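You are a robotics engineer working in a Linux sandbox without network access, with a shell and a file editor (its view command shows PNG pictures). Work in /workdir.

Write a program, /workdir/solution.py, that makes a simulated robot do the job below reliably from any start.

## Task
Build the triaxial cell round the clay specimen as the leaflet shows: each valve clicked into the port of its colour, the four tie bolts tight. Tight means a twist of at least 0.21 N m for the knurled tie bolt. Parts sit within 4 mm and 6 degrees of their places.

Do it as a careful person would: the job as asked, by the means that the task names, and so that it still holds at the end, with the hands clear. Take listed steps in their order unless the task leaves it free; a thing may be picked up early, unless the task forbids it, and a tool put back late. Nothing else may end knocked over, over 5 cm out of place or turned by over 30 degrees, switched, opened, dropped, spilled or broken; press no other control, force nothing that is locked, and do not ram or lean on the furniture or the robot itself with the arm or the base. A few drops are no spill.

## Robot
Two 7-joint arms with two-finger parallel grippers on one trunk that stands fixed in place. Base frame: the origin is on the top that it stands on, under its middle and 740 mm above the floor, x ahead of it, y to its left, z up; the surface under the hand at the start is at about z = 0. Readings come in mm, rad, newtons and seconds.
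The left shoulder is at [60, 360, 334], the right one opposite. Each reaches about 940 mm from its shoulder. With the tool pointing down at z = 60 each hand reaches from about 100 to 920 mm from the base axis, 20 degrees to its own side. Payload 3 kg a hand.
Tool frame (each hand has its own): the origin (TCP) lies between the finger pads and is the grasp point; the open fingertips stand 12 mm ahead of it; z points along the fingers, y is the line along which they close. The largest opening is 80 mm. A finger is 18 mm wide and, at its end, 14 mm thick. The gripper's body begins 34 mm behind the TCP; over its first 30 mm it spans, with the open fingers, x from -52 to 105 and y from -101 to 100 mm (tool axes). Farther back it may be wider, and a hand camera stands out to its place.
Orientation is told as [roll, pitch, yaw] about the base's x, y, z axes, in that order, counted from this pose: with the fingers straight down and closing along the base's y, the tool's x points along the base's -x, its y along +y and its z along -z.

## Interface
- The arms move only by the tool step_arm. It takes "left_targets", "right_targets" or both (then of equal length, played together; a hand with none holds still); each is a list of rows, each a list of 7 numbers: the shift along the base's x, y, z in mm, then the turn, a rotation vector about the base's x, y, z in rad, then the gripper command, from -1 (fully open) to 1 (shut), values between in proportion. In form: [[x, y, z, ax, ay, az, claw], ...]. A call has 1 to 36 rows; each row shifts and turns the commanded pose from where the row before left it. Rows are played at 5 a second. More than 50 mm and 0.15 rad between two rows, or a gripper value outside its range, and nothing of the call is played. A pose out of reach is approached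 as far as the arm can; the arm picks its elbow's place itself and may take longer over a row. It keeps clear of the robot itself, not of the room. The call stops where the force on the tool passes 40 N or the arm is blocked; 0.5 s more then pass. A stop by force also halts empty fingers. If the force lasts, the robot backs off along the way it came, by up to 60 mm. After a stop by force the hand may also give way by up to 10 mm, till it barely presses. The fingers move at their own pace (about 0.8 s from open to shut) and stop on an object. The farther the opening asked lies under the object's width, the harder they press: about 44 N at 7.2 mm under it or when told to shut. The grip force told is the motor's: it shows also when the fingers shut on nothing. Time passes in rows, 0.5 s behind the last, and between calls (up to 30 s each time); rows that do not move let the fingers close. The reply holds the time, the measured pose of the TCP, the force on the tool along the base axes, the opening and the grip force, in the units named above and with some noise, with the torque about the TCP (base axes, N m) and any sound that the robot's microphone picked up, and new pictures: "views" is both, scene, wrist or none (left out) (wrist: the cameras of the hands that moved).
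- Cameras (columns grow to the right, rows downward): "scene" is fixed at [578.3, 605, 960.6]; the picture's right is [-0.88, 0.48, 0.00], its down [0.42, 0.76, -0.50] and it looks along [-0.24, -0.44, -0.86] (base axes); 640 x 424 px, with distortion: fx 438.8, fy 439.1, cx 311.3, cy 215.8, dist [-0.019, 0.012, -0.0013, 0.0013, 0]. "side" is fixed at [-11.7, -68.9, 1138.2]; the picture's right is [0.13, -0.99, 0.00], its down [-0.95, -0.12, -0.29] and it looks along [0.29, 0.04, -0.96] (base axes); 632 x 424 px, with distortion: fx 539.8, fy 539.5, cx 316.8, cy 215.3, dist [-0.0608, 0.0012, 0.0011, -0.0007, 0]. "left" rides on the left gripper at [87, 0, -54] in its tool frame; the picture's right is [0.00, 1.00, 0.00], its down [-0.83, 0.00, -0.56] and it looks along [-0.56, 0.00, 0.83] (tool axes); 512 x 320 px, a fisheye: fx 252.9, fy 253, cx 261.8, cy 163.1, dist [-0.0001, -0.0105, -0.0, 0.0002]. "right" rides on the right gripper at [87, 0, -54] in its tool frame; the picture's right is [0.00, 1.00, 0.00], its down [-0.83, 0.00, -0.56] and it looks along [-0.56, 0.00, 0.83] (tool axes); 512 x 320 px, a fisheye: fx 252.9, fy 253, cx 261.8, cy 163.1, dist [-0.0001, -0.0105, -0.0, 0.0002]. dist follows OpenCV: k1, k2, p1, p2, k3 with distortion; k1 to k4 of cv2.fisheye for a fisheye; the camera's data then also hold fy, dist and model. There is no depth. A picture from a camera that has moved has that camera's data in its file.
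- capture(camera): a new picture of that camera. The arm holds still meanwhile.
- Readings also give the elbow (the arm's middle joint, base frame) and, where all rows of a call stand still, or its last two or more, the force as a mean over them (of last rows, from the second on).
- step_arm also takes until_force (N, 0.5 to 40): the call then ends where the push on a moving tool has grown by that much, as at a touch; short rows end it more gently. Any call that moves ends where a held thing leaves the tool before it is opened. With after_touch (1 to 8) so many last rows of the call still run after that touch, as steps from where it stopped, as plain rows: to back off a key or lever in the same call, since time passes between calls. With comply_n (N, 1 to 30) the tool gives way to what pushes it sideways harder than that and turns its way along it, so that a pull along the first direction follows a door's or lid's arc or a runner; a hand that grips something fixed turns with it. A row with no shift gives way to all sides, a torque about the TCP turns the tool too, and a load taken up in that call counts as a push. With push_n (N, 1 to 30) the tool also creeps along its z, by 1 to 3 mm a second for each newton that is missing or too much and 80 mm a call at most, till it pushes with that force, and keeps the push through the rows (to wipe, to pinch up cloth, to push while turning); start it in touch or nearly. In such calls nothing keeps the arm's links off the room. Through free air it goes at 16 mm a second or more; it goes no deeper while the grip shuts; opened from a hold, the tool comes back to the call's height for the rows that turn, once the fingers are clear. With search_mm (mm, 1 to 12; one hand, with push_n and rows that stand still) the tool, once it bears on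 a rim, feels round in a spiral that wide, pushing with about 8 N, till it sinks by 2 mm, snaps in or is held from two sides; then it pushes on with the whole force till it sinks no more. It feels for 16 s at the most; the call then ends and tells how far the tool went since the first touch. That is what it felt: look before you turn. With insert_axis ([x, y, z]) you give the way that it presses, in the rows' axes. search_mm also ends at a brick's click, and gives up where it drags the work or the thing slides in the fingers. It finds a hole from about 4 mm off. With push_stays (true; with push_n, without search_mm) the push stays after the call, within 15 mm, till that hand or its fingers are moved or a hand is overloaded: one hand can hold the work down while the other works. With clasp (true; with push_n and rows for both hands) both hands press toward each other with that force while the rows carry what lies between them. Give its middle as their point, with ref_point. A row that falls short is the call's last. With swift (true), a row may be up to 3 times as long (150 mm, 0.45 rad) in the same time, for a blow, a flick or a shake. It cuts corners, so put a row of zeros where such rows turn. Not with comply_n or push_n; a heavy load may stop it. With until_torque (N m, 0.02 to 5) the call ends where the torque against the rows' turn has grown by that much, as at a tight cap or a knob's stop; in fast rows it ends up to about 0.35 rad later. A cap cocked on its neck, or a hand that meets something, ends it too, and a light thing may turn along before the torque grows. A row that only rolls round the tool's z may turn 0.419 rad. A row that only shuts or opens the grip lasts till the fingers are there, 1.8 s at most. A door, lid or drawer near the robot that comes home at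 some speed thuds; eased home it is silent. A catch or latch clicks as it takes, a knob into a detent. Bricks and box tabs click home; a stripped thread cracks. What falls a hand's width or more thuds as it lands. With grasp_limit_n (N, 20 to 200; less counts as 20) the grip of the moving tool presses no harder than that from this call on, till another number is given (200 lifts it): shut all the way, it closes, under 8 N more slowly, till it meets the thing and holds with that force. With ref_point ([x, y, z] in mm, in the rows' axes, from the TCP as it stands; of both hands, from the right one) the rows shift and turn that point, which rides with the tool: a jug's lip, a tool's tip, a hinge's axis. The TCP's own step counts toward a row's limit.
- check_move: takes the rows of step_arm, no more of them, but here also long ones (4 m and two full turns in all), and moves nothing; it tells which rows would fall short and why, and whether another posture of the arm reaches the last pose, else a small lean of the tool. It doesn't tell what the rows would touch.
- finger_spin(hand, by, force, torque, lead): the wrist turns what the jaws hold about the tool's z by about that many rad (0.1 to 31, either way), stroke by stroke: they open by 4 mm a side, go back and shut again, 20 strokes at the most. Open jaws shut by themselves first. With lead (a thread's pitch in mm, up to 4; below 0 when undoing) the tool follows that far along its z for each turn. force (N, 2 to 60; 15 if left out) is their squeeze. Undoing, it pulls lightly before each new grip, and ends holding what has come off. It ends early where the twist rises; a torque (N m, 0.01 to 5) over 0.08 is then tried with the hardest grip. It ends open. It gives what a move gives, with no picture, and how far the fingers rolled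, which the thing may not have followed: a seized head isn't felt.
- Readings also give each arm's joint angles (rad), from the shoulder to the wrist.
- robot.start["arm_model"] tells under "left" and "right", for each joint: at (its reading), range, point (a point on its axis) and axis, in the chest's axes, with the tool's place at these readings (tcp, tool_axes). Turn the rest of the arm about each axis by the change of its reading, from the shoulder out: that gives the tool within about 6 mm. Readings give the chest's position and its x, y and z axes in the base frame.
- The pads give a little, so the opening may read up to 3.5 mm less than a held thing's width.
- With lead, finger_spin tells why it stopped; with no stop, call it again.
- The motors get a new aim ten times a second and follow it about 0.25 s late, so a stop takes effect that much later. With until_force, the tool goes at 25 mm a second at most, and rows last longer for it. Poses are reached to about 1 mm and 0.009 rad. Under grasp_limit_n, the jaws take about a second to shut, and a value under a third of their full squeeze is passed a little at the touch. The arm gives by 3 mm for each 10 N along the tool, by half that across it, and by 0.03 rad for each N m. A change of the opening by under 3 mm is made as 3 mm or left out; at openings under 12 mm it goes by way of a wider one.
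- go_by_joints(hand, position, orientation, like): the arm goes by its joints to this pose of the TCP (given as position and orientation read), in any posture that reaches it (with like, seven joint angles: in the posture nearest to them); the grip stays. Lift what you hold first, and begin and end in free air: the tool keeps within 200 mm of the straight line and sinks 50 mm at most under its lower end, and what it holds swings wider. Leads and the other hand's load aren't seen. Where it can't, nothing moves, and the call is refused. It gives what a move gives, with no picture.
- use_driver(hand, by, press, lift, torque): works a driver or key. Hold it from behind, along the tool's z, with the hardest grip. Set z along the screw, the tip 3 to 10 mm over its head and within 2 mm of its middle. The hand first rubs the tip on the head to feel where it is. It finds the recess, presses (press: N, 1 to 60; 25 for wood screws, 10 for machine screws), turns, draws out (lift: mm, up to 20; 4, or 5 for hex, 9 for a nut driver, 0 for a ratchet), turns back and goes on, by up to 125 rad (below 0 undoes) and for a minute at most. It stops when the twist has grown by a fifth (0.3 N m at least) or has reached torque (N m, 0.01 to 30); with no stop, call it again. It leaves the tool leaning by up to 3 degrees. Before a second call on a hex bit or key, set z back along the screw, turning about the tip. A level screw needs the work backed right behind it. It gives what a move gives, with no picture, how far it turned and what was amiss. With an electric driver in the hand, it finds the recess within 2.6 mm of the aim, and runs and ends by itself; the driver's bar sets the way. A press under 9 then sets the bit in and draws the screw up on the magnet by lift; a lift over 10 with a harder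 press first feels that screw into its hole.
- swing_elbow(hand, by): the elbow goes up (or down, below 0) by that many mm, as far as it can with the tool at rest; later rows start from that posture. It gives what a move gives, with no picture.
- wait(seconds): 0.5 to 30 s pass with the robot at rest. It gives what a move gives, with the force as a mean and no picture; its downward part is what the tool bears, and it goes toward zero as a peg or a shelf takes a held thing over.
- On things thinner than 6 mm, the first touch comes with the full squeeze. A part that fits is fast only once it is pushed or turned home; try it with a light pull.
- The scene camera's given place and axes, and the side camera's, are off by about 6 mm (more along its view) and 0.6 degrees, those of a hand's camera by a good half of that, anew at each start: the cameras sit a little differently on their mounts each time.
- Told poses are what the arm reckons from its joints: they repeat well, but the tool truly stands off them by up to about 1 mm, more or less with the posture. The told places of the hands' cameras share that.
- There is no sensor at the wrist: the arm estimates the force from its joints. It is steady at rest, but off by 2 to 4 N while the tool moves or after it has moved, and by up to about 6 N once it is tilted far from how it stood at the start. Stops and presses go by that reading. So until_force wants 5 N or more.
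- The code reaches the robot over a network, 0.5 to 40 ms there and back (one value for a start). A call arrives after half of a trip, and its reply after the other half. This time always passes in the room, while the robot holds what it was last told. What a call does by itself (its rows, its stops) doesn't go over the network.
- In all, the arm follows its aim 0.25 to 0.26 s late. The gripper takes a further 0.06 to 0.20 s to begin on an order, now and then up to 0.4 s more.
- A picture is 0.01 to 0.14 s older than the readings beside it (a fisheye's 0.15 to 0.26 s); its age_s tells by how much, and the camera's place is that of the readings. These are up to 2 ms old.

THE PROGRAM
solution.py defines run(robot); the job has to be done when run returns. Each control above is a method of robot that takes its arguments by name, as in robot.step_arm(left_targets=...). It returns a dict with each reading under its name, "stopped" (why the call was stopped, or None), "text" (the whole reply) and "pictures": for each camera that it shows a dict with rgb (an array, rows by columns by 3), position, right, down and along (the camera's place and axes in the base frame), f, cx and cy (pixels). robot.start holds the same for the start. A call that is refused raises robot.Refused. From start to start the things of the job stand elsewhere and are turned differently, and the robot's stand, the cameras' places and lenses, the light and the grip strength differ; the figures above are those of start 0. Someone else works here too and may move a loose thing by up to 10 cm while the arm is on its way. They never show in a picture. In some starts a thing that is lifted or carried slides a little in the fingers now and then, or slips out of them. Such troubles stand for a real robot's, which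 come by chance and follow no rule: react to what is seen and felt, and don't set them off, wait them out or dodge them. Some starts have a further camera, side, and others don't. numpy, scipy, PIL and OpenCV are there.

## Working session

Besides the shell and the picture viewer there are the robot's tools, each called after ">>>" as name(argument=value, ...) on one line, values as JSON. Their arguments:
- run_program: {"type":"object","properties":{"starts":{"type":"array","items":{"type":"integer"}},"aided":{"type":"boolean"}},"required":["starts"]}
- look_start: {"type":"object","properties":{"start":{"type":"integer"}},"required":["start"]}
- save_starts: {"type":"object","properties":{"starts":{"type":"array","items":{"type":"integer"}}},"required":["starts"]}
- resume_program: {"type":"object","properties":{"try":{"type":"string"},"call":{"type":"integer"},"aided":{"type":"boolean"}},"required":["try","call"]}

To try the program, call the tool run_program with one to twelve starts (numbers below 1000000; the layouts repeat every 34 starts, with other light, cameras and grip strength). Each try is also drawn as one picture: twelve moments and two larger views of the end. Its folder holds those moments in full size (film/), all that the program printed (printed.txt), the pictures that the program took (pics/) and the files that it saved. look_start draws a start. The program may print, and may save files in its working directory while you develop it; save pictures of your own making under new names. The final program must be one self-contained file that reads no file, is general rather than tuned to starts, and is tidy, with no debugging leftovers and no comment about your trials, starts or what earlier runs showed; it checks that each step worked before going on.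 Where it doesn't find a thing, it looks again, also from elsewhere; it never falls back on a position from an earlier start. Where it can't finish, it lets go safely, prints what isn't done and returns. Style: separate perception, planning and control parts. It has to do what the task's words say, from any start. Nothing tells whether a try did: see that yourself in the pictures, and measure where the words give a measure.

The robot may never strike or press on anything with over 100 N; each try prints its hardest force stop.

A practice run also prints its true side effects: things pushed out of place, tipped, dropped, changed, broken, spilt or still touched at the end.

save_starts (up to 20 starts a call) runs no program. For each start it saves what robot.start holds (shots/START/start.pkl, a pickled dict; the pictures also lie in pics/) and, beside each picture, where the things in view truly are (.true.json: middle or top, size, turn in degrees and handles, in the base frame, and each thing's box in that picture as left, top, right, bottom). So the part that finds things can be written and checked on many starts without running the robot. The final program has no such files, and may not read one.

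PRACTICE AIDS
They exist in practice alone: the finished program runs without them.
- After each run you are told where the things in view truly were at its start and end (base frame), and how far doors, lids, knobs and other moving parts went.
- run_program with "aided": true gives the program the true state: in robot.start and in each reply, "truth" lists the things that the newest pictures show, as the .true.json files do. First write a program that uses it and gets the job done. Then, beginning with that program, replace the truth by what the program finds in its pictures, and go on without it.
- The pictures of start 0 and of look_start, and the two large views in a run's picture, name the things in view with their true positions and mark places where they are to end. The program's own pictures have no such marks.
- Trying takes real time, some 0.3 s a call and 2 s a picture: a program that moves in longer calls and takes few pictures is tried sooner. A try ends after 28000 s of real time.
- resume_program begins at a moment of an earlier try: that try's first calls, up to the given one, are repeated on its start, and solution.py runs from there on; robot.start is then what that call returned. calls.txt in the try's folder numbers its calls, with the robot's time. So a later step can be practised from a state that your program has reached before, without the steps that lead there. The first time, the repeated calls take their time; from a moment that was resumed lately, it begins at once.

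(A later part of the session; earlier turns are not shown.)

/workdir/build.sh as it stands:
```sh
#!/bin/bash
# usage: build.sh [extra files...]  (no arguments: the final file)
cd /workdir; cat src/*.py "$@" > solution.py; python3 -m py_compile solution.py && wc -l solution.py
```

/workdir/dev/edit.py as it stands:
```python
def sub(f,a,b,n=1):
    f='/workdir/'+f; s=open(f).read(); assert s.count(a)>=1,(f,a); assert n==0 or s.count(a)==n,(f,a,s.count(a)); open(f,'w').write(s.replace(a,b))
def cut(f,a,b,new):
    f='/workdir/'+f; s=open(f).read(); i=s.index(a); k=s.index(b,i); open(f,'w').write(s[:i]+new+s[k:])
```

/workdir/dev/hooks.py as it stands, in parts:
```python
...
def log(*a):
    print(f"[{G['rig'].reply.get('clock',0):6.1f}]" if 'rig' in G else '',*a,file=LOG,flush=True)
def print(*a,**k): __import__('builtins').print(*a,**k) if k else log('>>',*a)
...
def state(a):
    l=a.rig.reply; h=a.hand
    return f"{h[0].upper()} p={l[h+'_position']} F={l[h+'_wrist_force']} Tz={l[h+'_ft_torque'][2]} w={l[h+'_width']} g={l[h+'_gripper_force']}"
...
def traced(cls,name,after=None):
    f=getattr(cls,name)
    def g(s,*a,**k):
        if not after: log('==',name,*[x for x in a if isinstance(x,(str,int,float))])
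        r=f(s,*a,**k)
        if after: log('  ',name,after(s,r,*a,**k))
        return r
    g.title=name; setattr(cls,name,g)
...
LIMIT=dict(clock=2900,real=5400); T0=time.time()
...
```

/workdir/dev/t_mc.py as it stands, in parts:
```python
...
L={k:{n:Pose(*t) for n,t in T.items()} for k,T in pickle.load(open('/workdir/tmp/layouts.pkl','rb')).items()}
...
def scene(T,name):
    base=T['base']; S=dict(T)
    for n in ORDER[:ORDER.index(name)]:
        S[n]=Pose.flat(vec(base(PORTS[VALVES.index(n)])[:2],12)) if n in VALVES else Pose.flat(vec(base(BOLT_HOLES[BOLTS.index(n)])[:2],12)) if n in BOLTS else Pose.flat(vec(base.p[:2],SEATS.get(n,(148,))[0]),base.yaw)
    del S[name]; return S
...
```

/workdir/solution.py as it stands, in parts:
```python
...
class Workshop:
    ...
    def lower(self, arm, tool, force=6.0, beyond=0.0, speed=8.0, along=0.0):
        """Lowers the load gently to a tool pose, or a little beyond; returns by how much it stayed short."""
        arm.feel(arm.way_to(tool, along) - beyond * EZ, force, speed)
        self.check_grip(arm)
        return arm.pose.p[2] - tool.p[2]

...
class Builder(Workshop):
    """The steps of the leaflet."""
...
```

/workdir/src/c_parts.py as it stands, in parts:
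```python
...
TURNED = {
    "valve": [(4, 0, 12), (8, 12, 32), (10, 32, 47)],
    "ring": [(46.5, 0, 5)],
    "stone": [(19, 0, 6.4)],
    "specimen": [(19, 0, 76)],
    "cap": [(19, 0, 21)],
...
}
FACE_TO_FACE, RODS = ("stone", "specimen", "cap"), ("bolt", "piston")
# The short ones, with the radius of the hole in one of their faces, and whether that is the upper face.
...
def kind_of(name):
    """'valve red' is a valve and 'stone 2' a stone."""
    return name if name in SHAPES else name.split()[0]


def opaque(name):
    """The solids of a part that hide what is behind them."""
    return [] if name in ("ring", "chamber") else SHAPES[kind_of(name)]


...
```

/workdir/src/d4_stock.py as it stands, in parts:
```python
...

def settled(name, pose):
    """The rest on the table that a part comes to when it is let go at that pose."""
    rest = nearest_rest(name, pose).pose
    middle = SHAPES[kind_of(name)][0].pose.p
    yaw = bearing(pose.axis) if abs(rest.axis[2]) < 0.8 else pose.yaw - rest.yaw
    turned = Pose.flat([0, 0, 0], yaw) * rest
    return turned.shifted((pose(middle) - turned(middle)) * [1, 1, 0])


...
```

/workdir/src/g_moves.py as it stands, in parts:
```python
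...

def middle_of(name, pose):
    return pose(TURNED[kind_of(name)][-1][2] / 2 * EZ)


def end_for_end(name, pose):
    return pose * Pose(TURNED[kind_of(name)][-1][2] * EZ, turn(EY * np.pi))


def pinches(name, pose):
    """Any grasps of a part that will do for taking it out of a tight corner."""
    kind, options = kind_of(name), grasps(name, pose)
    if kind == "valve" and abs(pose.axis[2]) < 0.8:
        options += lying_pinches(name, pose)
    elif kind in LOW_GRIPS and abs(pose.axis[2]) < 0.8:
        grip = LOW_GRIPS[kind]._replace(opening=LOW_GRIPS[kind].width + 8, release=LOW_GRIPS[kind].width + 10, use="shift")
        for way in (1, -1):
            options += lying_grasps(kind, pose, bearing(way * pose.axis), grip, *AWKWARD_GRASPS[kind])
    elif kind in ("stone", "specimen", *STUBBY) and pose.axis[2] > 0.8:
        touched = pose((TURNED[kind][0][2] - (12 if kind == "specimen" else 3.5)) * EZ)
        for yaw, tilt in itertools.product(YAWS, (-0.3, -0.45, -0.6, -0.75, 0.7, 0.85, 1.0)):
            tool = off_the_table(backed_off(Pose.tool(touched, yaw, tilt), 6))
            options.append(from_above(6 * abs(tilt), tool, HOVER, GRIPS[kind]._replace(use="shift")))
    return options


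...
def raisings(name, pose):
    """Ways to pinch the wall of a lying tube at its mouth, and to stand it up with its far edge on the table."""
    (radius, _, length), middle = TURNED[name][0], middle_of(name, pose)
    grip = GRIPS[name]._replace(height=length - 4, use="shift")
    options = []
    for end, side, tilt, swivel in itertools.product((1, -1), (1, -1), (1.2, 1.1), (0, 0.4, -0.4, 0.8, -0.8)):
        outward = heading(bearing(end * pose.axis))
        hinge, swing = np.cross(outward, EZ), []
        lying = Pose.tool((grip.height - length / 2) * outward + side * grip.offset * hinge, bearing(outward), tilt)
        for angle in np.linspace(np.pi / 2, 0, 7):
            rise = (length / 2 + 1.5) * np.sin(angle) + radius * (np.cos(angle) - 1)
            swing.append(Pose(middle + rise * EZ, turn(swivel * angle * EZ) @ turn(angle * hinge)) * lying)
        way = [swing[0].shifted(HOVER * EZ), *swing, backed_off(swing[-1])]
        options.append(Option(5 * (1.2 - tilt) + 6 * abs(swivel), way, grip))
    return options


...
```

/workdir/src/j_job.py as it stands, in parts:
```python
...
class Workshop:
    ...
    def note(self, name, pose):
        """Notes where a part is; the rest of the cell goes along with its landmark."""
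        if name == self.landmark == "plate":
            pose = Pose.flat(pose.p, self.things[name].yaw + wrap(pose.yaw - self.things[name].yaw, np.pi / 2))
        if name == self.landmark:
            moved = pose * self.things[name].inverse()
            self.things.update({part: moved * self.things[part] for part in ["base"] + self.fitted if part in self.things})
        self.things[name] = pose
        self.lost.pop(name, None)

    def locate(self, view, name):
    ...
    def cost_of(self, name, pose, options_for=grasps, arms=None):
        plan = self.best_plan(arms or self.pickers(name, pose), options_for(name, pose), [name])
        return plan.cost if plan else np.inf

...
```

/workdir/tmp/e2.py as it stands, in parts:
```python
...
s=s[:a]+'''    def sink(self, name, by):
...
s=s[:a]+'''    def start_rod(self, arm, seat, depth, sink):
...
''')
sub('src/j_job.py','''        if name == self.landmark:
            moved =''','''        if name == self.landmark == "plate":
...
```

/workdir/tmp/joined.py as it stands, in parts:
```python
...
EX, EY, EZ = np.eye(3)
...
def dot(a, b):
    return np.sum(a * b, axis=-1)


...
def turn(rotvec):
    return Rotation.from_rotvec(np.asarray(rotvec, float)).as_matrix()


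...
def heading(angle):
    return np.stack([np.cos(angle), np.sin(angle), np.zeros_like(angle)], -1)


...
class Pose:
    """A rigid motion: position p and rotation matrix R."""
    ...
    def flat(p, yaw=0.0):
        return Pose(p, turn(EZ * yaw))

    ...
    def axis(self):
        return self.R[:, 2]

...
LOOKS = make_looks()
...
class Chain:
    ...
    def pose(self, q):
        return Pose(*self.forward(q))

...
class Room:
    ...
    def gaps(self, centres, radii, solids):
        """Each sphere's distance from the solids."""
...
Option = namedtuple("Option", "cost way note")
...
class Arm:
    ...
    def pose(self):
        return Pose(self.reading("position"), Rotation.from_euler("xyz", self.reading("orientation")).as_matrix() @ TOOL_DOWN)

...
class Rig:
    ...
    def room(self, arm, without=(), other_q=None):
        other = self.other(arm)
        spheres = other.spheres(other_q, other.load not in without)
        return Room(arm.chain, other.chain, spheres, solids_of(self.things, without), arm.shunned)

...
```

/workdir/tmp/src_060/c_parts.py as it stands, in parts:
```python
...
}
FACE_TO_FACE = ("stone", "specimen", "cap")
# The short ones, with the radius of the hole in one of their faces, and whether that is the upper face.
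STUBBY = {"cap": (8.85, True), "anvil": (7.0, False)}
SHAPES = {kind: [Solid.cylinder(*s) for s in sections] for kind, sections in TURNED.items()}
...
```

```bash
cd /workdir; cat > tmp/e.py <<'EOF'
import sys; sys.path.insert(0,'/workdir/dev')
from edit import *
sub('src/d4_stock.py','def settled(','''def as_fallen(name, pose, last):
    """A lying part whose ends look alike: its top has fallen away from where it stood, or points the way it did."""
    if name not in REVERSIBLE or abs(pose.axis[2]) > 0.8:
        return pose
    topward = last.axis if abs(last.axis[2]) < 0.8 else (middle_of(name, pose) - last.p) * [1, 1, 0]
    return pose if dot(pose.axis, topward) > 0 else end_for_end(name, pose)


def settled(''')
sub('src/c_parts.py','FACE_TO_FACE, RODS = ("stone", "specimen", "cap"), ("bolt", "piston")','''FACE_TO_FACE = ("stone", "specimen", "cap")
RODS = ("bolt", "piston")
REVERSIBLE = ("specimen", "chamber", "piston")''')
cut('src/g_moves.py','def middle_of','def pinches','')
sub('src/c_parts.py','def opaque(','''def middle_of(name, pose):
    return pose(TURNED[kind_of(name)][-1][2] / 2 * EZ)


def end_for_end(name, pose):
    return pose * Pose(TURNED[kind_of(name)][-1][2] * EZ, turn(EY * np.pi))


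def opaque(''')
sub('src/j_job.py','''        self.things[name] = pose
        self.lost.pop(name, None)
''','''        self.things[name] = as_fallen(name, pose, self.lost.pop(name, self.things.get(name, pose)))
''')
sub('src/g_moves.py','Option(5 * (1.2 - tilt) + 6 * abs(swivel), way, grip)','Option(5 * (1.2 - tilt) + 6 * abs(swivel) + 20 * (end < 0), way, grip)')
sub('src/g_moves.py','''"""Ways to pinch the wall of a lying tube at its mouth, and to stand it up with its far edge on the table."""''','''"""Ways to pinch the wall of a lying tube at a mouth, best its upper one, and to stand it up on its far edge."""''')
EOF
python3 tmp/e.py; ./build.sh; cd dev; cat > t_10.py <<'EOF'
from t_mc import *
T=L[10]; j.things.clear(); j.things.update(scene(T,'piston')); j.things['piston']=T['piston']
for a in j.arms: print(a.hand,j.cost_of('piston',T['piston'],grasps,[a]))
rng=np.random.default_rng(1); res=[]
for i in range(14):
    T=L[rng.integers(34)]; j.things.clear(); j.things.update(scene(T,'chamber')); room=j.rig.room(j.arms[0])
    for _ in range(30):
        yaw=rng.uniform(0,6.28); p=Pose.flat(T['chamber'].p+rng.uniform(100,150)*heading(yaw)+rng.normal(0,80)*heading(yaw+1.57),yaw)*LOOKS['chamber'].rests[1].pose
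        if room.gaps(p(np.linspace(20,120,6)[:,None]*EZ),46,room.solids+room.own).min()>0 and p.p[0]<640 and abs(p.p[1])<680: break
    j.things['chamber']=p; res.append(round(float(j.cost_of('chamber',p,raisings,j.arms)),1))
print(res)
EOF
python3 t_10.py; cat /workdir/dev/sum.sh; cat stress.py | head -30
```

```text
2947 solution.py
left 3.345852469393059
right inf
[0.9, 1.2, 1.2, 20.8, inf, 0.7, 0.9, inf, 1.0, 21.4, 22.1, inf, 22.5, 21.3]
#!/bin/bash
for d in /workdir/runs/$1_start${2:-*}; do echo "--- $(basename $d) $(grep -E '\] real' $d/log.txt)"; grep -E '>> |Error|Budget' $d/log.txt | sed 's/; the commanded pose.*//; s/Trouble: //; s/ >> / /' | cut -c1-${W:-130} | head -${N:-14}; done
LIMIT['clock']=3600
PLAN=[('bolt 2',3),('piston',3),('chamber',2),('specimen',1),('valve red',2),('valve green',1),('anvil',2),('cap',2),('bolt 3',2),('plate',1),('ring',1),('stone 1',1)]
def _truth(j,name):
    T={}
    for cam in('scene','side'):
        try: r=j.rig.robot.capture(camera=cam)
        except Exception: continue
        for x in r.get('truth') or []:
            if NAMES.get(x['name'])==(name if name in NAMES.values() else kind_of(name)) and (x['tilt'] or kind_of(name)!='bolt'): T[tuple(x['centre'])]=(x['centre'],x['tilt'],x['yaw'])
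    return list(T.values())
def _stress(robot):
    j=Builder(robot); G['start']=robot.start
    rng=np.random.default_rng(int(abs(robot.start['left_position'][1])*10)+SEED)
    j.persist(j.get_bearings)
    for name,count in PLAN:
        try:
            home=j.things[name]; j.able=j.arms; arm=j.persist(j.take,name); above=arm.pose; first=arm
            for k in range(count):
                kind=kind_of(name); t0=j.rig.reply['clock']
                if k:
                    point=vec(home.p[:2],home.p[2]*(home.axis[2]>0.8)+75)
                    j.park(j.rig.other(arm)); j.go(arm,[standing(0,aligned(Pose.tool(point,y),arm.held,point)) for y in YAWS[::2]])
                lean={'chamber':0.5,'specimen':0.45,'bolt':0.06,'piston':0.08,'plate':0.1}.get(kind,0.25)
                d=heading(rng.uniform(0,6.28)); side={'bolt':7,'piston':7}.get(kind,3)
                arm.shift(vec(rng.uniform(0.3,1)*side*heading(rng.uniform(0,6.28))-rng.uniform(0,10)*EZ,d*lean*rng.uniform(0.5,1)),40)
                arm.set_opening(arm.grip.release+6); arm.shift(vec(0,0,10,0,0,0),40); arm.rest(2); arm.set_opening(0); arm.way_out=None
                log('DROP',name,_truth(j,name))
                state_={'n':0}
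                def again():
                    state_['n']+=1
```

```bash
cd /workdir; cp tmp/x.py tmp/x2.py; cat >> tmp/x2.py <<'EOF'
traced(Builder,'rake_out')
_fr=Builder.find_recess
def _fr2(s,arm,tool):
    if int(abs(s.rig.robot.start['left_position'][1])*10)%2: return _fr(s,arm,tool)
    n=[0]
    def low(*a,**k):
        r=Builder.lower(s,*a,**k); n[0]+=1
        log('SWING',state(arm),[(t['name'][-6:],t['centre'],t['tilt']) for t in s.rig.reply.get('truth') or [] if t['name'] in('loading piston','specimen top cap','top plate')])
        return 99 if n[0]==1 else r
    s.lower=low
    try: return _fr(s,arm,tool)
    finally: del s.lower
Builder.find_recess=_fr2
LIMIT['clock']=3100
EOF
./build.sh dev/hooks.py tmp/x2.py; python3 -c "import solution"; python3 -m pyflakes solution.py 2>/dev/null | head; cp -r src tmp/src_061
```

```text
3129 solution.py
```

>>> run_program(starts=[78,69,70,106,107,43,49,50,51,52], aided=true)

```text
start 78: the program ran to its end; ended at 2108 s after 1529 calls; force stops 1, the hardest at 40 N; side effects: none; picture: runs/061_start78/film.png
truly, at the start (base frame, mm): cell base middle [264.0, 46.0, 22.0], turned 90.0 degrees; porous stone middle [270.0, 307.0, 20.0], turned -86.0 degrees; porous stone middle [274.0, 238.0, 20.0], turned -86.0 degrees; clay specimen middle [98.0, 232.0, 38.0], turned 18.0 degrees; specimen top cap middle [372.0, 288.0, 11.0], turned 38.0 degrees; seal ring middle [264.0, 402.0, 20.0], turned -86.0 degrees; clear chamber middle [398.0, 447.0, 70.0], turned -81.0 degrees; top plate middle [355.0, -134.0, 23.0], turned -180.0 degrees; loading piston middle [236.0, -327.0, 64.0], turned -92.0 degrees; piston anvil middle [171.0, -359.0, 11.0], turned 115.0 degrees; red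 valve middle [470.0, -47.0, 9.0], turned 80.0 degrees; blue valve middle [520.0, -217.0, 9.0], turned 177.0 degrees; green valve middle [187.0, -219.0, 9.0], turned -140.0 degrees; yellow valve middle [144.0, 168.0, 9.0], turned 115.0 degrees; knurled tie bolt middle [286.0, -328.0, 102.0], turned -92.0 degrees; knurled tie bolt middle [336.0, -330.0, 102.0], turned -92.0 degrees
truly, at the end (base frame, mm): cell base middle [264.0, 40.0, 22.0], turned 88.0 degrees; clay specimen middle [240.0, 40.0, 88.0], turned 76.0 degrees; seal ring middle [240.0, 40.0, 24.0], turned -163.0 degrees; clear chamber middle [240.0, 41.0, 97.0], turned -98.0 degrees; top plate middle [240.0, 41.0, 184.0], turned 178.0 degrees; loading piston middle [240.0, 41.0, 206.0], turned -122.0 degrees; piston anvil middle [171.0, -359.0, 11.0], turned 115.0 degrees; red valve middle [329.0, -20.0, 35.0], turned 162.0 degrees; blue valve middle [331.0, 18.0, 35.0], turned -58.0 degrees; green valve middle [332.0, 56.0, 35.0], turned 132.0 degrees; yellow valve middle [334.0, 94.0, 35.0], turned -161.0 degrees; knurled tie bolt middle [286.0, 83.0, 107.0], turned -82.0 degrees; knurled tie bolt middle [194.0, -1.0, 107.0], turned -106.0 degrees; knurled tie bolt middle [198.0, 87.0, 107.0], turned -20.0 degrees; knurled tie bolt middle [282.0, -5.0, 107.0], turned 154.0 degrees

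start 69: the program ran to its end; ended at 2476 s after 1700 calls; force stops 1, the hardest at 40 N; side effects: none; picture: runs/061_start69/film.png
truly, at the start (base frame, mm): cell base middle [405.0, 182.0, 22.0], turned 5.0 degrees; porous stone middle [255.0, 380.0, 20.0], turned -90.0 degrees; porous stone middle [255.0, 310.0, 20.0], turned -90.0 degrees; clay specimen middle [216.0, 586.0, 38.0], turned -108.0 degrees; specimen top cap middle [223.0, 132.0, 11.0], turned -169.0 degrees; seal ring middle [255.0, 475.0, 20.0], turned -90.0 degrees; clear chamber middle [471.0, 467.0, 70.0], turned -9.0 degrees; top plate middle [370.0, -3.0, 23.0], turned -78.0 degrees; loading piston middle [319.0, -148.0, 64.0], turned -90.0 degrees; piston anvil middle [302.0, -270.0, 11.0], turned 90.0 degrees; red valve middle [153.0, 126.0, 9.0], turned 64.0 degrees; blue valve middle [167.0, 295.0, 9.0], turned 114.0 degrees; green valve middle [231.0, -169.0, 9.0], turned -79.0 degrees; yellow valve middle [188.0, -111.0, 9.0], turned -132.0 degrees; knurled tie bolt middle [369.0, -148.0, 102.0], turned -90.0 degrees; knurled tie bolt middle [419.0, -148.0, 102.0], turned -90.0 degrees
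truly, at the end (base frame, mm): cell base middle [397.0, 189.0, 22.0], turned 6.0 degrees; porous stone middle [394.0, 213.0, 47.0], turned 17.0 degrees; clay specimen middle [394.0, 213.0, 88.0], turned 89.0 degrees; seal ring middle [395.0, 212.0, 24.0], turned -13.0 degrees; clear chamber middle [395.0, 212.0, 97.0], turned -52.0 degrees; top plate middle [395.0, 212.0, 184.0], turned -84.0 degrees; loading piston middle [220.0, 158.0, 6.0], turned 0.0 degrees; piston anvil middle [302.0, -270.0, 11.0], turned 90.0 degrees; red valve middle [348.0, 115.0, 35.0], turned -164.0 degrees; blue valve middle [386.0, 119.0, 35.0], turned -137.0 degrees; green valve middle [424.0, 123.0, 35.0], turned 151.0 degrees; yellow valve middle [462.0, 127.0, 35.0], turned -149.0 degrees; knurled tie bolt middle [443.0, 174.0, 107.0], turned -101.0 degrees; knurled tie bolt middle [356.0, 164.0, 107.0], turned -20.0 degrees; knurled tie bolt middle [434.0, 261.0, 107.0], turned 63.0 degrees; knurled tie bolt middle [346.0, 251.0, 107.0], turned 87.0 degrees

start 70: the program ran to its end; ended at 2406 s after 1683 calls; force stops 1, the hardest at 50 N; side effects: none; picture: runs/061_start70/film.png
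truly, at the start (base frame, mm): cell base middle [331.0, 38.0, 22.0], turned -89.0 degrees; porous stone middle [206.0, 259.0, 20.0], turned -98.0 degrees; porous stone middle [196.0, 190.0, 20.0], turned -98.0 degrees; clay specimen middle [360.0, 388.0, 38.0], turned 140.0 degrees; specimen top cap middle [409.0, 174.0, 11.0], turned 46.0 degrees; seal ring middle [219.0, 353.0, 20.0], turned -98.0 degrees; clear chamber middle [428.0, 276.0, 70.0], turned -2.0 degrees; top plate middle [390.0, -138.0, 23.0], turned -85.0 degrees; loading piston middle [316.0, -396.0, 64.0], turned -86.0 degrees; piston anvil middle [421.0, -291.0, 11.0], turned -123.0 degrees; red valve middle [180.0, 7.0, 9.0], turned -126.0 degrees; blue valve middle [489.0, -2.0, 9.0], turned -41.0 degrees; green valve middle [505.0, -257.0, 9.0], turned -57.0 degrees; yellow valve middle [489.0, -160.0, 9.0], turned 171.0 degrees; knurled tie bolt middle [366.0, -393.0, 102.0], turned -86.0 degrees; knurled tie bolt middle [415.0, -390.0, 102.0], turned -86.0 degrees
truly, at the end (base frame, mm): cell base middle [318.0, 47.0, 22.0], turned -91.0 degrees; porous stone middle [342.0, 47.0, 47.0], turned -55.0 degrees; porous stone middle [343.0, 47.0, 130.0], turned -145.0 degrees; clay specimen middle [342.0, 47.0, 88.0], turned 108.0 degrees; seal ring middle [342.0, 47.0, 24.0], turned 37.0 degrees; clear chamber middle [343.0, 46.0, 97.0], turned -7.0 degrees; top plate middle [342.0, 47.0, 184.0], turned -92.0 degrees; loading piston middle [424.0, 214.0, 6.0], turned 75.0 degrees; piston anvil middle [421.0, -291.0, 11.0], turned -123.0 degrees; red valve middle [251.0, 106.0, 35.0], turned -163.0 degrees; blue valve middle [251.0, 68.0, 36.0], turned -112.0 degrees; green valve middle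 [250.0, 30.0, 35.0], turned -167.0 degrees; yellow valve middle [249.0, -8.0, 35.0], turned 129.0 degrees; knurled tie bolt middle [387.0, 90.0, 107.0], turned -28.0 degrees; knurled tie bolt middle [297.0, 4.0, 107.0], turned 11.0 degrees; knurled tie bolt middle [385.0, 2.0, 107.0], turned 30.0 degrees

start 106: the program ran to its end; ended at 1219 s after 831 calls; force stops 0; side effects: none; picture: runs/061_start106/film.png
truly, at the start (base frame, mm): cell base middle [214.0, 153.0, 22.0], turned -97.0 degrees; porous stone middle [230.0, 423.0, 20.0], turned -106.0 degrees; porous stone middle [210.0, 356.0, 20.0], turned -106.0 degrees; clay specimen middle [23.0, 105.0, 38.0], turned -13.0 degrees; specimen top cap middle [372.0, 269.0, 11.0], turned 173.0 degrees; seal ring middle [257.0, 514.0, 20.0], turned -106.0 degrees; clear chamber middle [424.0, 564.0, 70.0], turned 128.0 degrees; top plate middle [326.0, -15.0, 23.0], turned -92.0 degrees; loading piston middle [139.0, -201.0, 64.0], turned -93.0 degrees; piston anvil middle [59.0, -137.0, 11.0], turned -133.0 degrees; red valve middle [206.0, -289.0, 9.0], turned -84.0 degrees; blue valve middle [84.0, 115.0, 9.0], turned 137.0 degrees; green valve middle [359.0, 119.0, 9.0], turned 7.0 degrees; yellow valve middle [271.0, -122.0, 9.0], turned 144.0 degrees; knurled tie bolt middle [189.0, -203.0, 102.0], turned -93.0 degrees; knurled tie bolt middle [239.0, -206.0, 102.0], turned -93.0 degrees
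truly, at the end (base frame, mm): cell base middle [214.0, 153.0, 22.0], turned -97.0 degrees; porous stone middle [230.0, 423.0, 20.0], turned -106.0 degrees; porous stone middle [210.0, 356.0, 20.0], turned -106.0 degrees; clay specimen middle [23.0, 105.0, 38.0], turned -13.0 degrees; specimen top cap middle [372.0, 269.0, 11.0], turned 173.0 degrees; seal ring middle [257.0, 514.0, 20.0], turned -106.0 degrees; clear chamber middle [424.0, 564.0, 70.0], turned 128.0 degrees; top plate middle [326.0, -15.0, 23.0], turned -92.0 degrees; loading piston middle [139.0, -201.0, 64.0], turned -93.0 degrees; piston anvil middle [59.0, -137.0, 11.0], turned -133.0 degrees; red valve middle [162.0, -272.0, 9.0], turned -63.0 degrees; blue valve middle [149.0, 180.0, 35.0], turned -93.0 degrees; green valve middle [144.0, 142.0, 35.0], turned -180.0 degrees; yellow valve middle [140.0, 105.0, 35.0], turned -90.0 degrees; knurled tie bolt middle [189.0, -203.0, 102.0], turned -93.0 degrees; knurled tie bolt middle [239.0, -206.0, 102.0], turned -93.0 degrees

start 107: the program ran to its end; ended at 1411 s after 875 calls; force stops 0; side effects: none; picture: runs/061_start107/film.png
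truly, at the start (base frame, mm): cell base middle [314.0, 40.0, 22.0], turned -95.0 degrees; porous stone middle [263.0, 315.0, 20.0], turned -81.0 degrees; porous stone middle [274.0, 246.0, 20.0], turned -81.0 degrees; clay specimen middle [141.0, 85.0, 38.0], turned -120.0 degrees; specimen top cap middle [548.0, 409.0, 11.0], turned 173.0 degrees; seal ring middle [249.0, 409.0, 20.0], turned -81.0 degrees; clear chamber middle [452.0, 335.0, 70.0], turned 107.0 degrees; top plate middle [430.0, -163.0, 23.0], turned 0.0 degrees; loading piston middle [238.0, -354.0, 64.0], turned -85.0 degrees; piston anvil middle [339.0, -109.0, 11.0], turned -30.0 degrees; red valve middle [212.0, -201.0, 9.0], turned 135.0 degrees; blue valve middle [496.0, 7.0, 9.0], turned 101.0 degrees; green valve middle [295.0, -166.0, 9.0], turned 25.0 degrees; yellow valve middle [165.0, -284.0, 9.0], turned -166.0 degrees; knurled tie bolt middle [288.0, -350.0, 102.0], turned -85.0 degrees; knurled tie bolt middle [338.0, -346.0, 102.0], turned -85.0 degrees
truly, at the end (base frame, mm): cell base middle [314.0, 40.0, 22.0], turned -95.0 degrees; porous stone middle [337.0, 38.0, 47.0], turned 23.0 degrees; porous stone middle [338.0, 38.0, 130.0], turned -96.0 degrees; clay specimen middle [338.0, 38.0, 88.0], turned 151.0 degrees; specimen top cap middle [550.0, 302.0, 19.0], turned -54.0 degrees; seal ring middle [338.0, 38.0, 25.0], turned -35.0 degrees; clear chamber middle [452.0, 335.0, 70.0], turned 107.0 degrees; top plate middle [430.0, -163.0, 23.0], turned 0.0 degrees; loading piston middle [238.0, -354.0, 64.0], turned -85.0 degrees; piston anvil middle [339.0, -109.0, 11.0], turned -30.0 degrees; red valve middle [252.0, 103.0, 35.0], turned -74.0 degrees; blue valve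 middle [248.0, 64.0, 35.0], turned -165.0 degrees; green valve middle [245.0, 27.0, 35.0], turned -132.0 degrees; yellow valve middle [241.0, -10.0, 36.0], turned 105.0 degrees; knurled tie bolt middle [288.0, -350.0, 102.0], turned -85.0 degrees; knurled tie bolt middle [338.0, -346.0, 102.0], turned -85.0 degrees

start 43: the program ran to its end; ended at 1821 s after 1323 calls; force stops 0; side effects: none; picture: runs/061_start43/film.png
truly, at the start (base frame, mm): cell base middle [266.0, 143.0, 22.0], turned -83.0 degrees; porous stone middle [328.0, 365.0, 20.0], turned -106.0 degrees; porous stone middle [308.0, 298.0, 20.0], turned -106.0 degrees; clay specimen middle [439.0, -68.0, 38.0], turned 151.0 degrees; specimen top cap middle [264.0, 565.0, 11.0], turned -122.0 degrees; seal ring middle [354.0, 457.0, 20.0], turned -106.0 degrees; clear chamber middle [548.0, 450.0, 70.0], turned 96.0 degrees; top plate middle [455.0, 129.0, 23.0], turned -6.0 degrees; loading piston middle [354.0, -224.0, 64.0], turned -81.0 degrees; piston anvil middle [279.0, -214.0, 11.0], turned 124.0 degrees; red valve middle [505.0, -118.0, 9.0], turned 3.0 degrees; blue valve middle [159.0, -261.0, 9.0], turned -101.0 degrees; green valve middle [174.0, -145.0, 9.0], turned -98.0 degrees; yellow valve middle [373.0, -32.0, 9.0], turned -66.0 degrees; knurled tie bolt middle [403.0, -216.0, 102.0], turned -81.0 degrees; knurled tie bolt middle [452.0, -207.0, 102.0], turned -81.0 degrees
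truly, at the end (base frame, mm): cell base middle [266.0, 143.0, 22.0], turned -85.0 degrees; seal ring middle [290.0, 145.0, 24.0], turned 162.0 degrees; clear chamber middle [290.0, 144.0, 97.0], turned 169.0 degrees; top plate middle [290.0, 145.0, 184.0], turned 5.0 degrees; piston anvil middle [289.0, 145.0, 262.0], turned -176.0 degrees; red valve middle [193.0, 193.0, 35.0], turned -8.0 degrees; blue valve middle [196.0, 155.0, 35.0], turned -110.0 degrees; green valve middle [200.0, 118.0, 35.0], turned -92.0 degrees; yellow valve middle [203.0, 80.0, 35.0], turned 164.0 degrees; knurled tie bolt middle [338.0, 105.0, 107.0], turned 58.0 degrees; knurled tie bolt middle [250.0, 97.0, 107.0], turned 10.0 degrees; knurled tie bolt middle [329.0, 193.0, 107.0], turned -51.0 degrees; knurled tie bolt middle [242.0, 185.0, 107.0], turned 48.0 degrees

start 49: the program ran to its end; ended at 2005 s after 1457 calls; force stops 1, the hardest at 40 N; side effects: none; picture: runs/061_start49/film.png
truly, at the start (base frame, mm): cell base middle [308.0, 159.0, 22.0], turned 171.0 degrees; porous stone middle [203.0, 385.0, 20.0], turned -99.0 degrees; porous stone middle [192.0, 316.0, 20.0], turned -99.0 degrees; clay specimen middle [107.0, 209.0, 38.0], turned -79.0 degrees; specimen top cap middle [449.0, 385.0, 11.0], turned -64.0 degrees; seal ring middle [219.0, 478.0, 20.0], turned -99.0 degrees; clear chamber middle [459.0, 571.0, 70.0], turned -57.0 degrees; top plate middle [374.0, -33.0, 23.0], turned -176.0 degrees; loading piston middle [245.0, -220.0, 64.0], turned -90.0 degrees; piston anvil middle [365.0, -132.0, 11.0], turned -137.0 degrees; red valve middle [446.0, -276.0, 9.0], turned 7.0 degrees; blue valve middle [516.0, 63.0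, 9.0], turned -6.0 degrees; green valve middle [169.0, -88.0, 9.0], turned 107.0 degrees; yellow valve middle [182.0, 80.0, 9.0], turned -65.0 degrees; knurled tie bolt middle [295.0, -220.0, 102.0], turned -90.0 degrees; knurled tie bolt middle [345.0, -220.0, 102.0], turned -90.0 degrees
truly, at the end (base frame, mm): cell base middle [306.0, 157.0, 22.0], turned 168.0 degrees; porous stone middle [301.0, 135.0, 47.0], turned -147.0 degrees; clay specimen middle [301.0, 133.0, 88.0], turned -171.0 degrees; seal ring middle [301.0, 133.0, 24.0], turned -160.0 degrees; clear chamber middle [301.0, 133.0, 97.0], turned -89.0 degrees; top plate middle [301.0, 134.0, 184.0], turned -102.0 degrees; piston anvil middle [301.0, 134.0, 263.0], turned -92.0 degrees; red valve middle [376.0, 212.0, 35.0], turned -138.0 degrees; blue valve middle [339.0, 220.0, 36.0], turned -34.0 degrees; green valve middle [301.0, 227.0, 36.0], turned -152.0 degrees; yellow valve middle [264.0, 235.0, 35.0], turned -47.0 degrees; knurled tie bolt middle [336.0, 81.0, 107.0], turned -85.0 degrees; knurled tie bolt middle [267.0, 185.0, 107.0], turned -50.0 degrees; knurled tie bolt middle [353.0, 168.0, 107.0], turned -45.0 degrees; knurled tie bolt middle [250.0, 99.0, 107.0], turned 103.0 degrees

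start 50: the program ran to its end; ended at 1839 s after 1273 calls; force stops 0; side effects: none; picture: runs/061_start50/film.png
truly, at the start (base frame, mm): cell base middle [338.0, 91.0, 22.0], turned -2.0 degrees; porous stone middle [255.0, 344.0, 20.0], turned -101.0 degrees; porous stone middle [242.0, 275.0, 20.0], turned -101.0 degrees; clay specimen middle [161.0, 162.0, 38.0], turned 19.0 degrees; specimen top cap middle [385.0, 279.0, 11.0], turned 30.0 degrees; seal ring middle [274.0, 437.0, 20.0], turned -101.0 degrees; clear chamber middle [451.0, 457.0, 70.0], turned -91.0 degrees; top plate middle [370.0, -122.0, 23.0], turned -77.0 degrees; loading piston middle [336.0, -269.0, 64.0], turned -110.0 degrees; piston anvil middle [214.0, 39.0, 11.0], turned 49.0 degrees; red valve middle [452.0, 99.0, 9.0], turned -14.0 degrees; blue valve middle [195.0, -268.0, 9.0], turned -62.0 degrees; green valve middle [532.0, -199.0, 9.0], turned -75.0 degrees; yellow valve middle [226.0, 183.0, 9.0], turned -122.0 degrees; knurled tie bolt middle [383.0, -286.0, 102.0], turned -110.0 degrees; knurled tie bolt middle [430.0, -304.0, 102.0], turned -110.0 degrees
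truly, at the end (base frame, mm): cell base middle [336.0, 92.0, 22.0], turned -2.0 degrees; porous stone middle [336.0, 117.0, 47.0], turned 19.0 degrees; clay specimen middle [337.0, 116.0, 88.0], turned 19.0 degrees; seal ring middle [337.0, 116.0, 24.0], turned -40.0 degrees; clear chamber middle [337.0, 115.0, 97.0], turned -120.0 degrees; top plate middle [337.0, 116.0, 184.0], turned -3.0 degrees; loading piston middle [337.0, 116.0, 206.0], turned -64.0 degrees; piston anvil middle [338.0, 116.0, 263.0], turned 65.0 degrees; red valve middle [276.0, 26.0, 35.0], turned -168.0 degrees; blue valve middle [314.0, 25.0, 35.0], turned 165.0 degrees; green valve middle [352.0, 23.0, 36.0], turned -150.0 degrees; yellow valve middle [390.0, 22.0, 35.0], turned -171.0 degrees; knurled tie bolt middle [379.0, 70.0, 107.0], turned -134.0 degrees; knurled tie bolt middle [295.0, 162.0, 107.0], turned 68.0 degrees; knurled tie bolt middle [383.0, 158.0, 107.0], turned 41.0 degrees; knurled tie bolt middle [291.0, 74.0, 107.0], turned 11.0 degrees

start 51: the program ran to its end; ended at 2807 s after 1918 calls; force stops 0; side effects: none; picture: runs/061_start51/film.png
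truly, at the start (base frame, mm): cell base middle [351.0, 127.0, 22.0], turned -92.0 degrees; porous stone middle [283.0, 384.0, 20.0], turned -90.0 degrees; porous stone middle [284.0, 314.0, 20.0], turned -90.0 degrees; clay specimen middle [371.0, 414.0, 38.0], turned 87.0 degrees; specimen top cap middle [437.0, 295.0, 11.0], turned 43.0 degrees; seal ring middle [283.0, 479.0, 20.0], turned -90.0 degrees; clear chamber middle [322.0, 627.0, 70.0], turned 39.0 degrees; top plate middle [368.0, -69.0, 23.0], turned 23.0 degrees; loading piston middle [246.0, -280.0, 64.0], turned -80.0 degrees; piston anvil middle [99.0, -40.0, 11.0], turned 134.0 degrees; red valve middle [430.0, -313.0, 9.0], turned -24.0 degrees; blue valve middle [167.0, 17.0, 9.0], turned 175.0 degrees; green valve middle [500.0, -50.0, 9.0], turned 65.0 degrees; yellow valve middle [190.0, 212.0, 9.0], turned 179.0 degrees; knurled tie bolt middle [295.0, -271.0, 102.0], turned -80.0 degrees; knurled tie bolt middle [344.0, -262.0, 102.0], turned -80.0 degrees
truly, at the end (base frame, mm): cell base middle [345.0, 131.0, 22.0], turned -92.0 degrees; porous stone middle [369.0, 130.0, 47.0], turned 31.0 degrees; porous stone middle [370.0, 131.0, 130.0], turned -105.0 degrees; clay specimen middle [370.0, 131.0, 88.0], turned 43.0 degrees; specimen top cap middle [369.0, 131.0, 143.0], turned 28.0 degrees; seal ring middle [368.0, 131.0, 24.0], turned 104.0 degrees; clear chamber middle [368.0, 131.0, 97.0], turned -20.0 degrees; top plate middle [369.0, 131.0, 184.0], turned 88.0 degrees; loading piston middle [428.0, 313.0, 6.0], turned -105.0 degrees; piston anvil middle [99.0, -40.0, 11.0], turned 134.0 degrees; red valve middle [278.0, 190.0, 35.0], turned 59.0 degrees; blue valve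 middle [277.0, 152.0, 35.0], turned -170.0 degrees; green valve middle [276.0, 114.0, 35.0], turned -135.0 degrees; yellow valve middle [275.0, 76.0, 36.0], turned 180.0 degrees; knurled tie bolt middle [414.0, 173.0, 107.0], turned -71.0 degrees; knurled tie bolt middle [326.0, 176.0, 107.0], turned -53.0 degrees

start 52: the program ran to its end; ended at 1898 s after 1414 calls; force stops 0; side effects: none; picture: runs/061_start52/film.png
truly, at the start (base frame, mm): cell base middle [363.0, 175.0, 22.0], turned -87.0 degrees; porous stone middle [232.0, 383.0, 20.0], turned -103.0 degrees; porous stone middle [216.0, 315.0, 20.0], turned -103.0 degrees; clay specimen middle [183.0, 97.0, 38.0], turned -27.0 degrees; specimen top cap middle [454.0, 396.0, 11.0], turned -48.0 degrees; seal ring middle [254.0, 475.0, 20.0], turned -103.0 degrees; clear chamber middle [498.0, 563.0, 70.0], turned -150.0 degrees; top plate middle [402.0, -70.0, 23.0], turned -170.0 degrees; loading piston middle [294.0, -231.0, 64.0], turned -80.0 degrees; piston anvil middle [340.0, 52.0, 11.0], turned 67.0 degrees; red valve middle [449.0, 31.0, 9.0], turned -74.0 degrees; blue valve middle [255.0, -307.0, 9.0], turned 72.0 degrees; green valve middle [174.0, -184.0, 9.0], turned -154.0 degrees; yellow valve middle [156.0, 149.0, 9.0], turned -135.0 degrees; knurled tie bolt middle [343.0, -222.0, 102.0], turned -80.0 degrees; knurled tie bolt middle [393.0, -213.0, 102.0], turned -80.0 degrees
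truly, at the end (base frame, mm): cell base middle [358.0, 177.0, 22.0], turned -88.0 degrees; porous stone middle [382.0, 177.0, 47.0], turned -89.0 degrees; clay specimen middle [383.0, 178.0, 88.0], turned -43.0 degrees; seal ring middle [382.0, 177.0, 24.0], turned 1.0 degrees; clear chamber middle [383.0, 177.0, 97.0], turned -167.0 degrees; top plate middle [382.0, 177.0, 184.0], turned -177.0 degrees; loading piston middle [382.0, 178.0, 206.0], turned -33.0 degrees; piston anvil middle [382.0, 177.0, 263.0], turned 142.0 degrees; red valve middle [288.0, 231.0, 36.0], turned 25.0 degrees; blue valve middle [289.0, 193.0, 36.0], turned 59.0 degrees; green valve middle [291.0, 155.0, 35.0], turned -166.0 degrees; yellow valve middle [292.0, 117.0, 36.0], turned -136.0 degrees; knurled tie bolt middle [337.0, 220.0, 107.0], turned -39.0 degrees; knurled tie bolt middle [428.0, 135.0, 107.0], turned 70.0 degrees; knurled tie bolt middle [340.0, 132.0, 107.0], turned -18.0 degrees; knurled tie bolt middle [424.0, 223.0, 107.0], turned -66.0 degrees
```

```bash
cd /workdir; N=14 W=170 dev/sum.sh 061
```

```text
--- 061_start106 [1219.2] real 1407 cpu 262
[ 473.7] no hand has room at the valve red.
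[ 540.7] no hand has room at the valve red.
[ 602.3] no hand has room at the valve red.
[ 943.2] no hand has room at the valve red.
[1004.7] no hand has room at the valve red.
[1067.7] no hand has room at the valve red.
[1075.6] no hand has room at the valve red.
[1136.2] no hand has room at the valve red.
[1200.4] no hand has room at the valve red.
[1208.9] Stopped: no hand has room at the valve red. Not done: valves, ring, stone 1, specimen, stone 2, cap, chamber, plate, bolt 1, bolt 2, bolt 3, bolt 4, tightening, 
--- 061_start107 [1410.4] real 1593 cpu 358
[ 783.3] the left hand was stopped: stopped in row 5 (left hand): the held thing left the tool
[ 847.2] the left arm was stopped on its way: stopped (left hand): the held thing left the tool
[ 979.6] the cap does not keep its place.
[1008.8] the cap does not keep its place.
[1026.2] no hand has room at the cap.
[1214.5] the left hand meets something on its way in.
[1255.0] no hand has room at the cap.
[1401.6] the cap does not keep its place.
[1401.6] Stopped: the cap does not keep its place. Not done: cap, chamber, plate, bolt 1, bolt 2, bolt 3, bolt 4, tightening, piston, anvil
--- 061_start43 [1821.4] real 2659 cpu 213
[1815.1] The cell is built.
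--- 061_start49 [2005.0] real 2884 cpu 208
[ 675.5] the jaws shut to 0 mm on the stone 1.
[1996.0] The cell is built.
--- 061_start50 [1839.2] real 2491 cpu 174
[1832.4] The cell is built.
--- 061_start51 [2807.3] real 4107 cpu 417
[ 469.1] the right arm was stopped on its way: stopped (right hand): the held thing left the tool
[1888.0] the piston does not reach the cap's recess.
[1931.8] the piston does not reach the cap's recess.
[2261.5] the piston does not reach the cap's recess.
[2302.2] the piston does not reach the cap's recess.
[2343.7] the piston does not reach the cap's recess.
[2583.9] the piston does not reach the cap's recess.
[2624.5] the piston does not reach the cap's recess.
[2667.4] the piston does not reach the cap's recess.
[2667.4] Stopped: the piston does not reach the cap's recess. Not done: piston, anvil
--- 061_start52 [1897.8] real 2812 cpu 200
[1890.3] The cell is built.
--- 061_start69 [2476.0] real 3598 cpu 360
[1858.1] the piston does not reach the cap's recess.
[1896.0] the piston does not reach the cap's recess.
[2079.1] the piston does not reach the cap's recess.
[2120.3] the piston does not reach the cap's recess.
[2163.8] the piston does not reach the cap's recess.
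[2262.9] no hand has room at the piston.
[2370.7] no hand has room at the piston.
[2456.8] no hand has room at the piston.
[2456.8] Stopped: no hand has room at the piston. Not done: piston, anvil
--- 061_start70 [2405.7] real 3722 cpu 320
[1656.3] the left hand does not get there.
[1703.0] the piston does not reach the cap's recess.
[1897.4] the piston does not reach the cap's recess.
[1939.9] the piston does not reach the cap's recess.
[1980.2] the piston does not reach the cap's recess.
[2204.3] the piston does not reach the cap's recess.
[2247.4] the piston does not reach the cap's recess.
[2290.8] the piston does not reach the cap's recess.
[2290.8] Stopped: the piston does not reach the cap's recess. Not done: piston, anvil
--- 061_start78 [2107.7] real 3011 cpu 247
[ 442.6] the left hand does not get there.
[1794.5] no hand has room at the anvil.
[1835.3] no hand has room at the anvil.
[1877.1] no hand has room at the anvil.
[1919.7] no hand has room at the anvil.
[1963.6] no hand has room at the anvil.
[2009.9] no hand has room at the anvil.
[2052.0] no hand has room at the anvil.
[2095.2] no hand has room at the anvil.
[2095.2] Stopped: no hand has room at the anvil. Not done: anvil
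```

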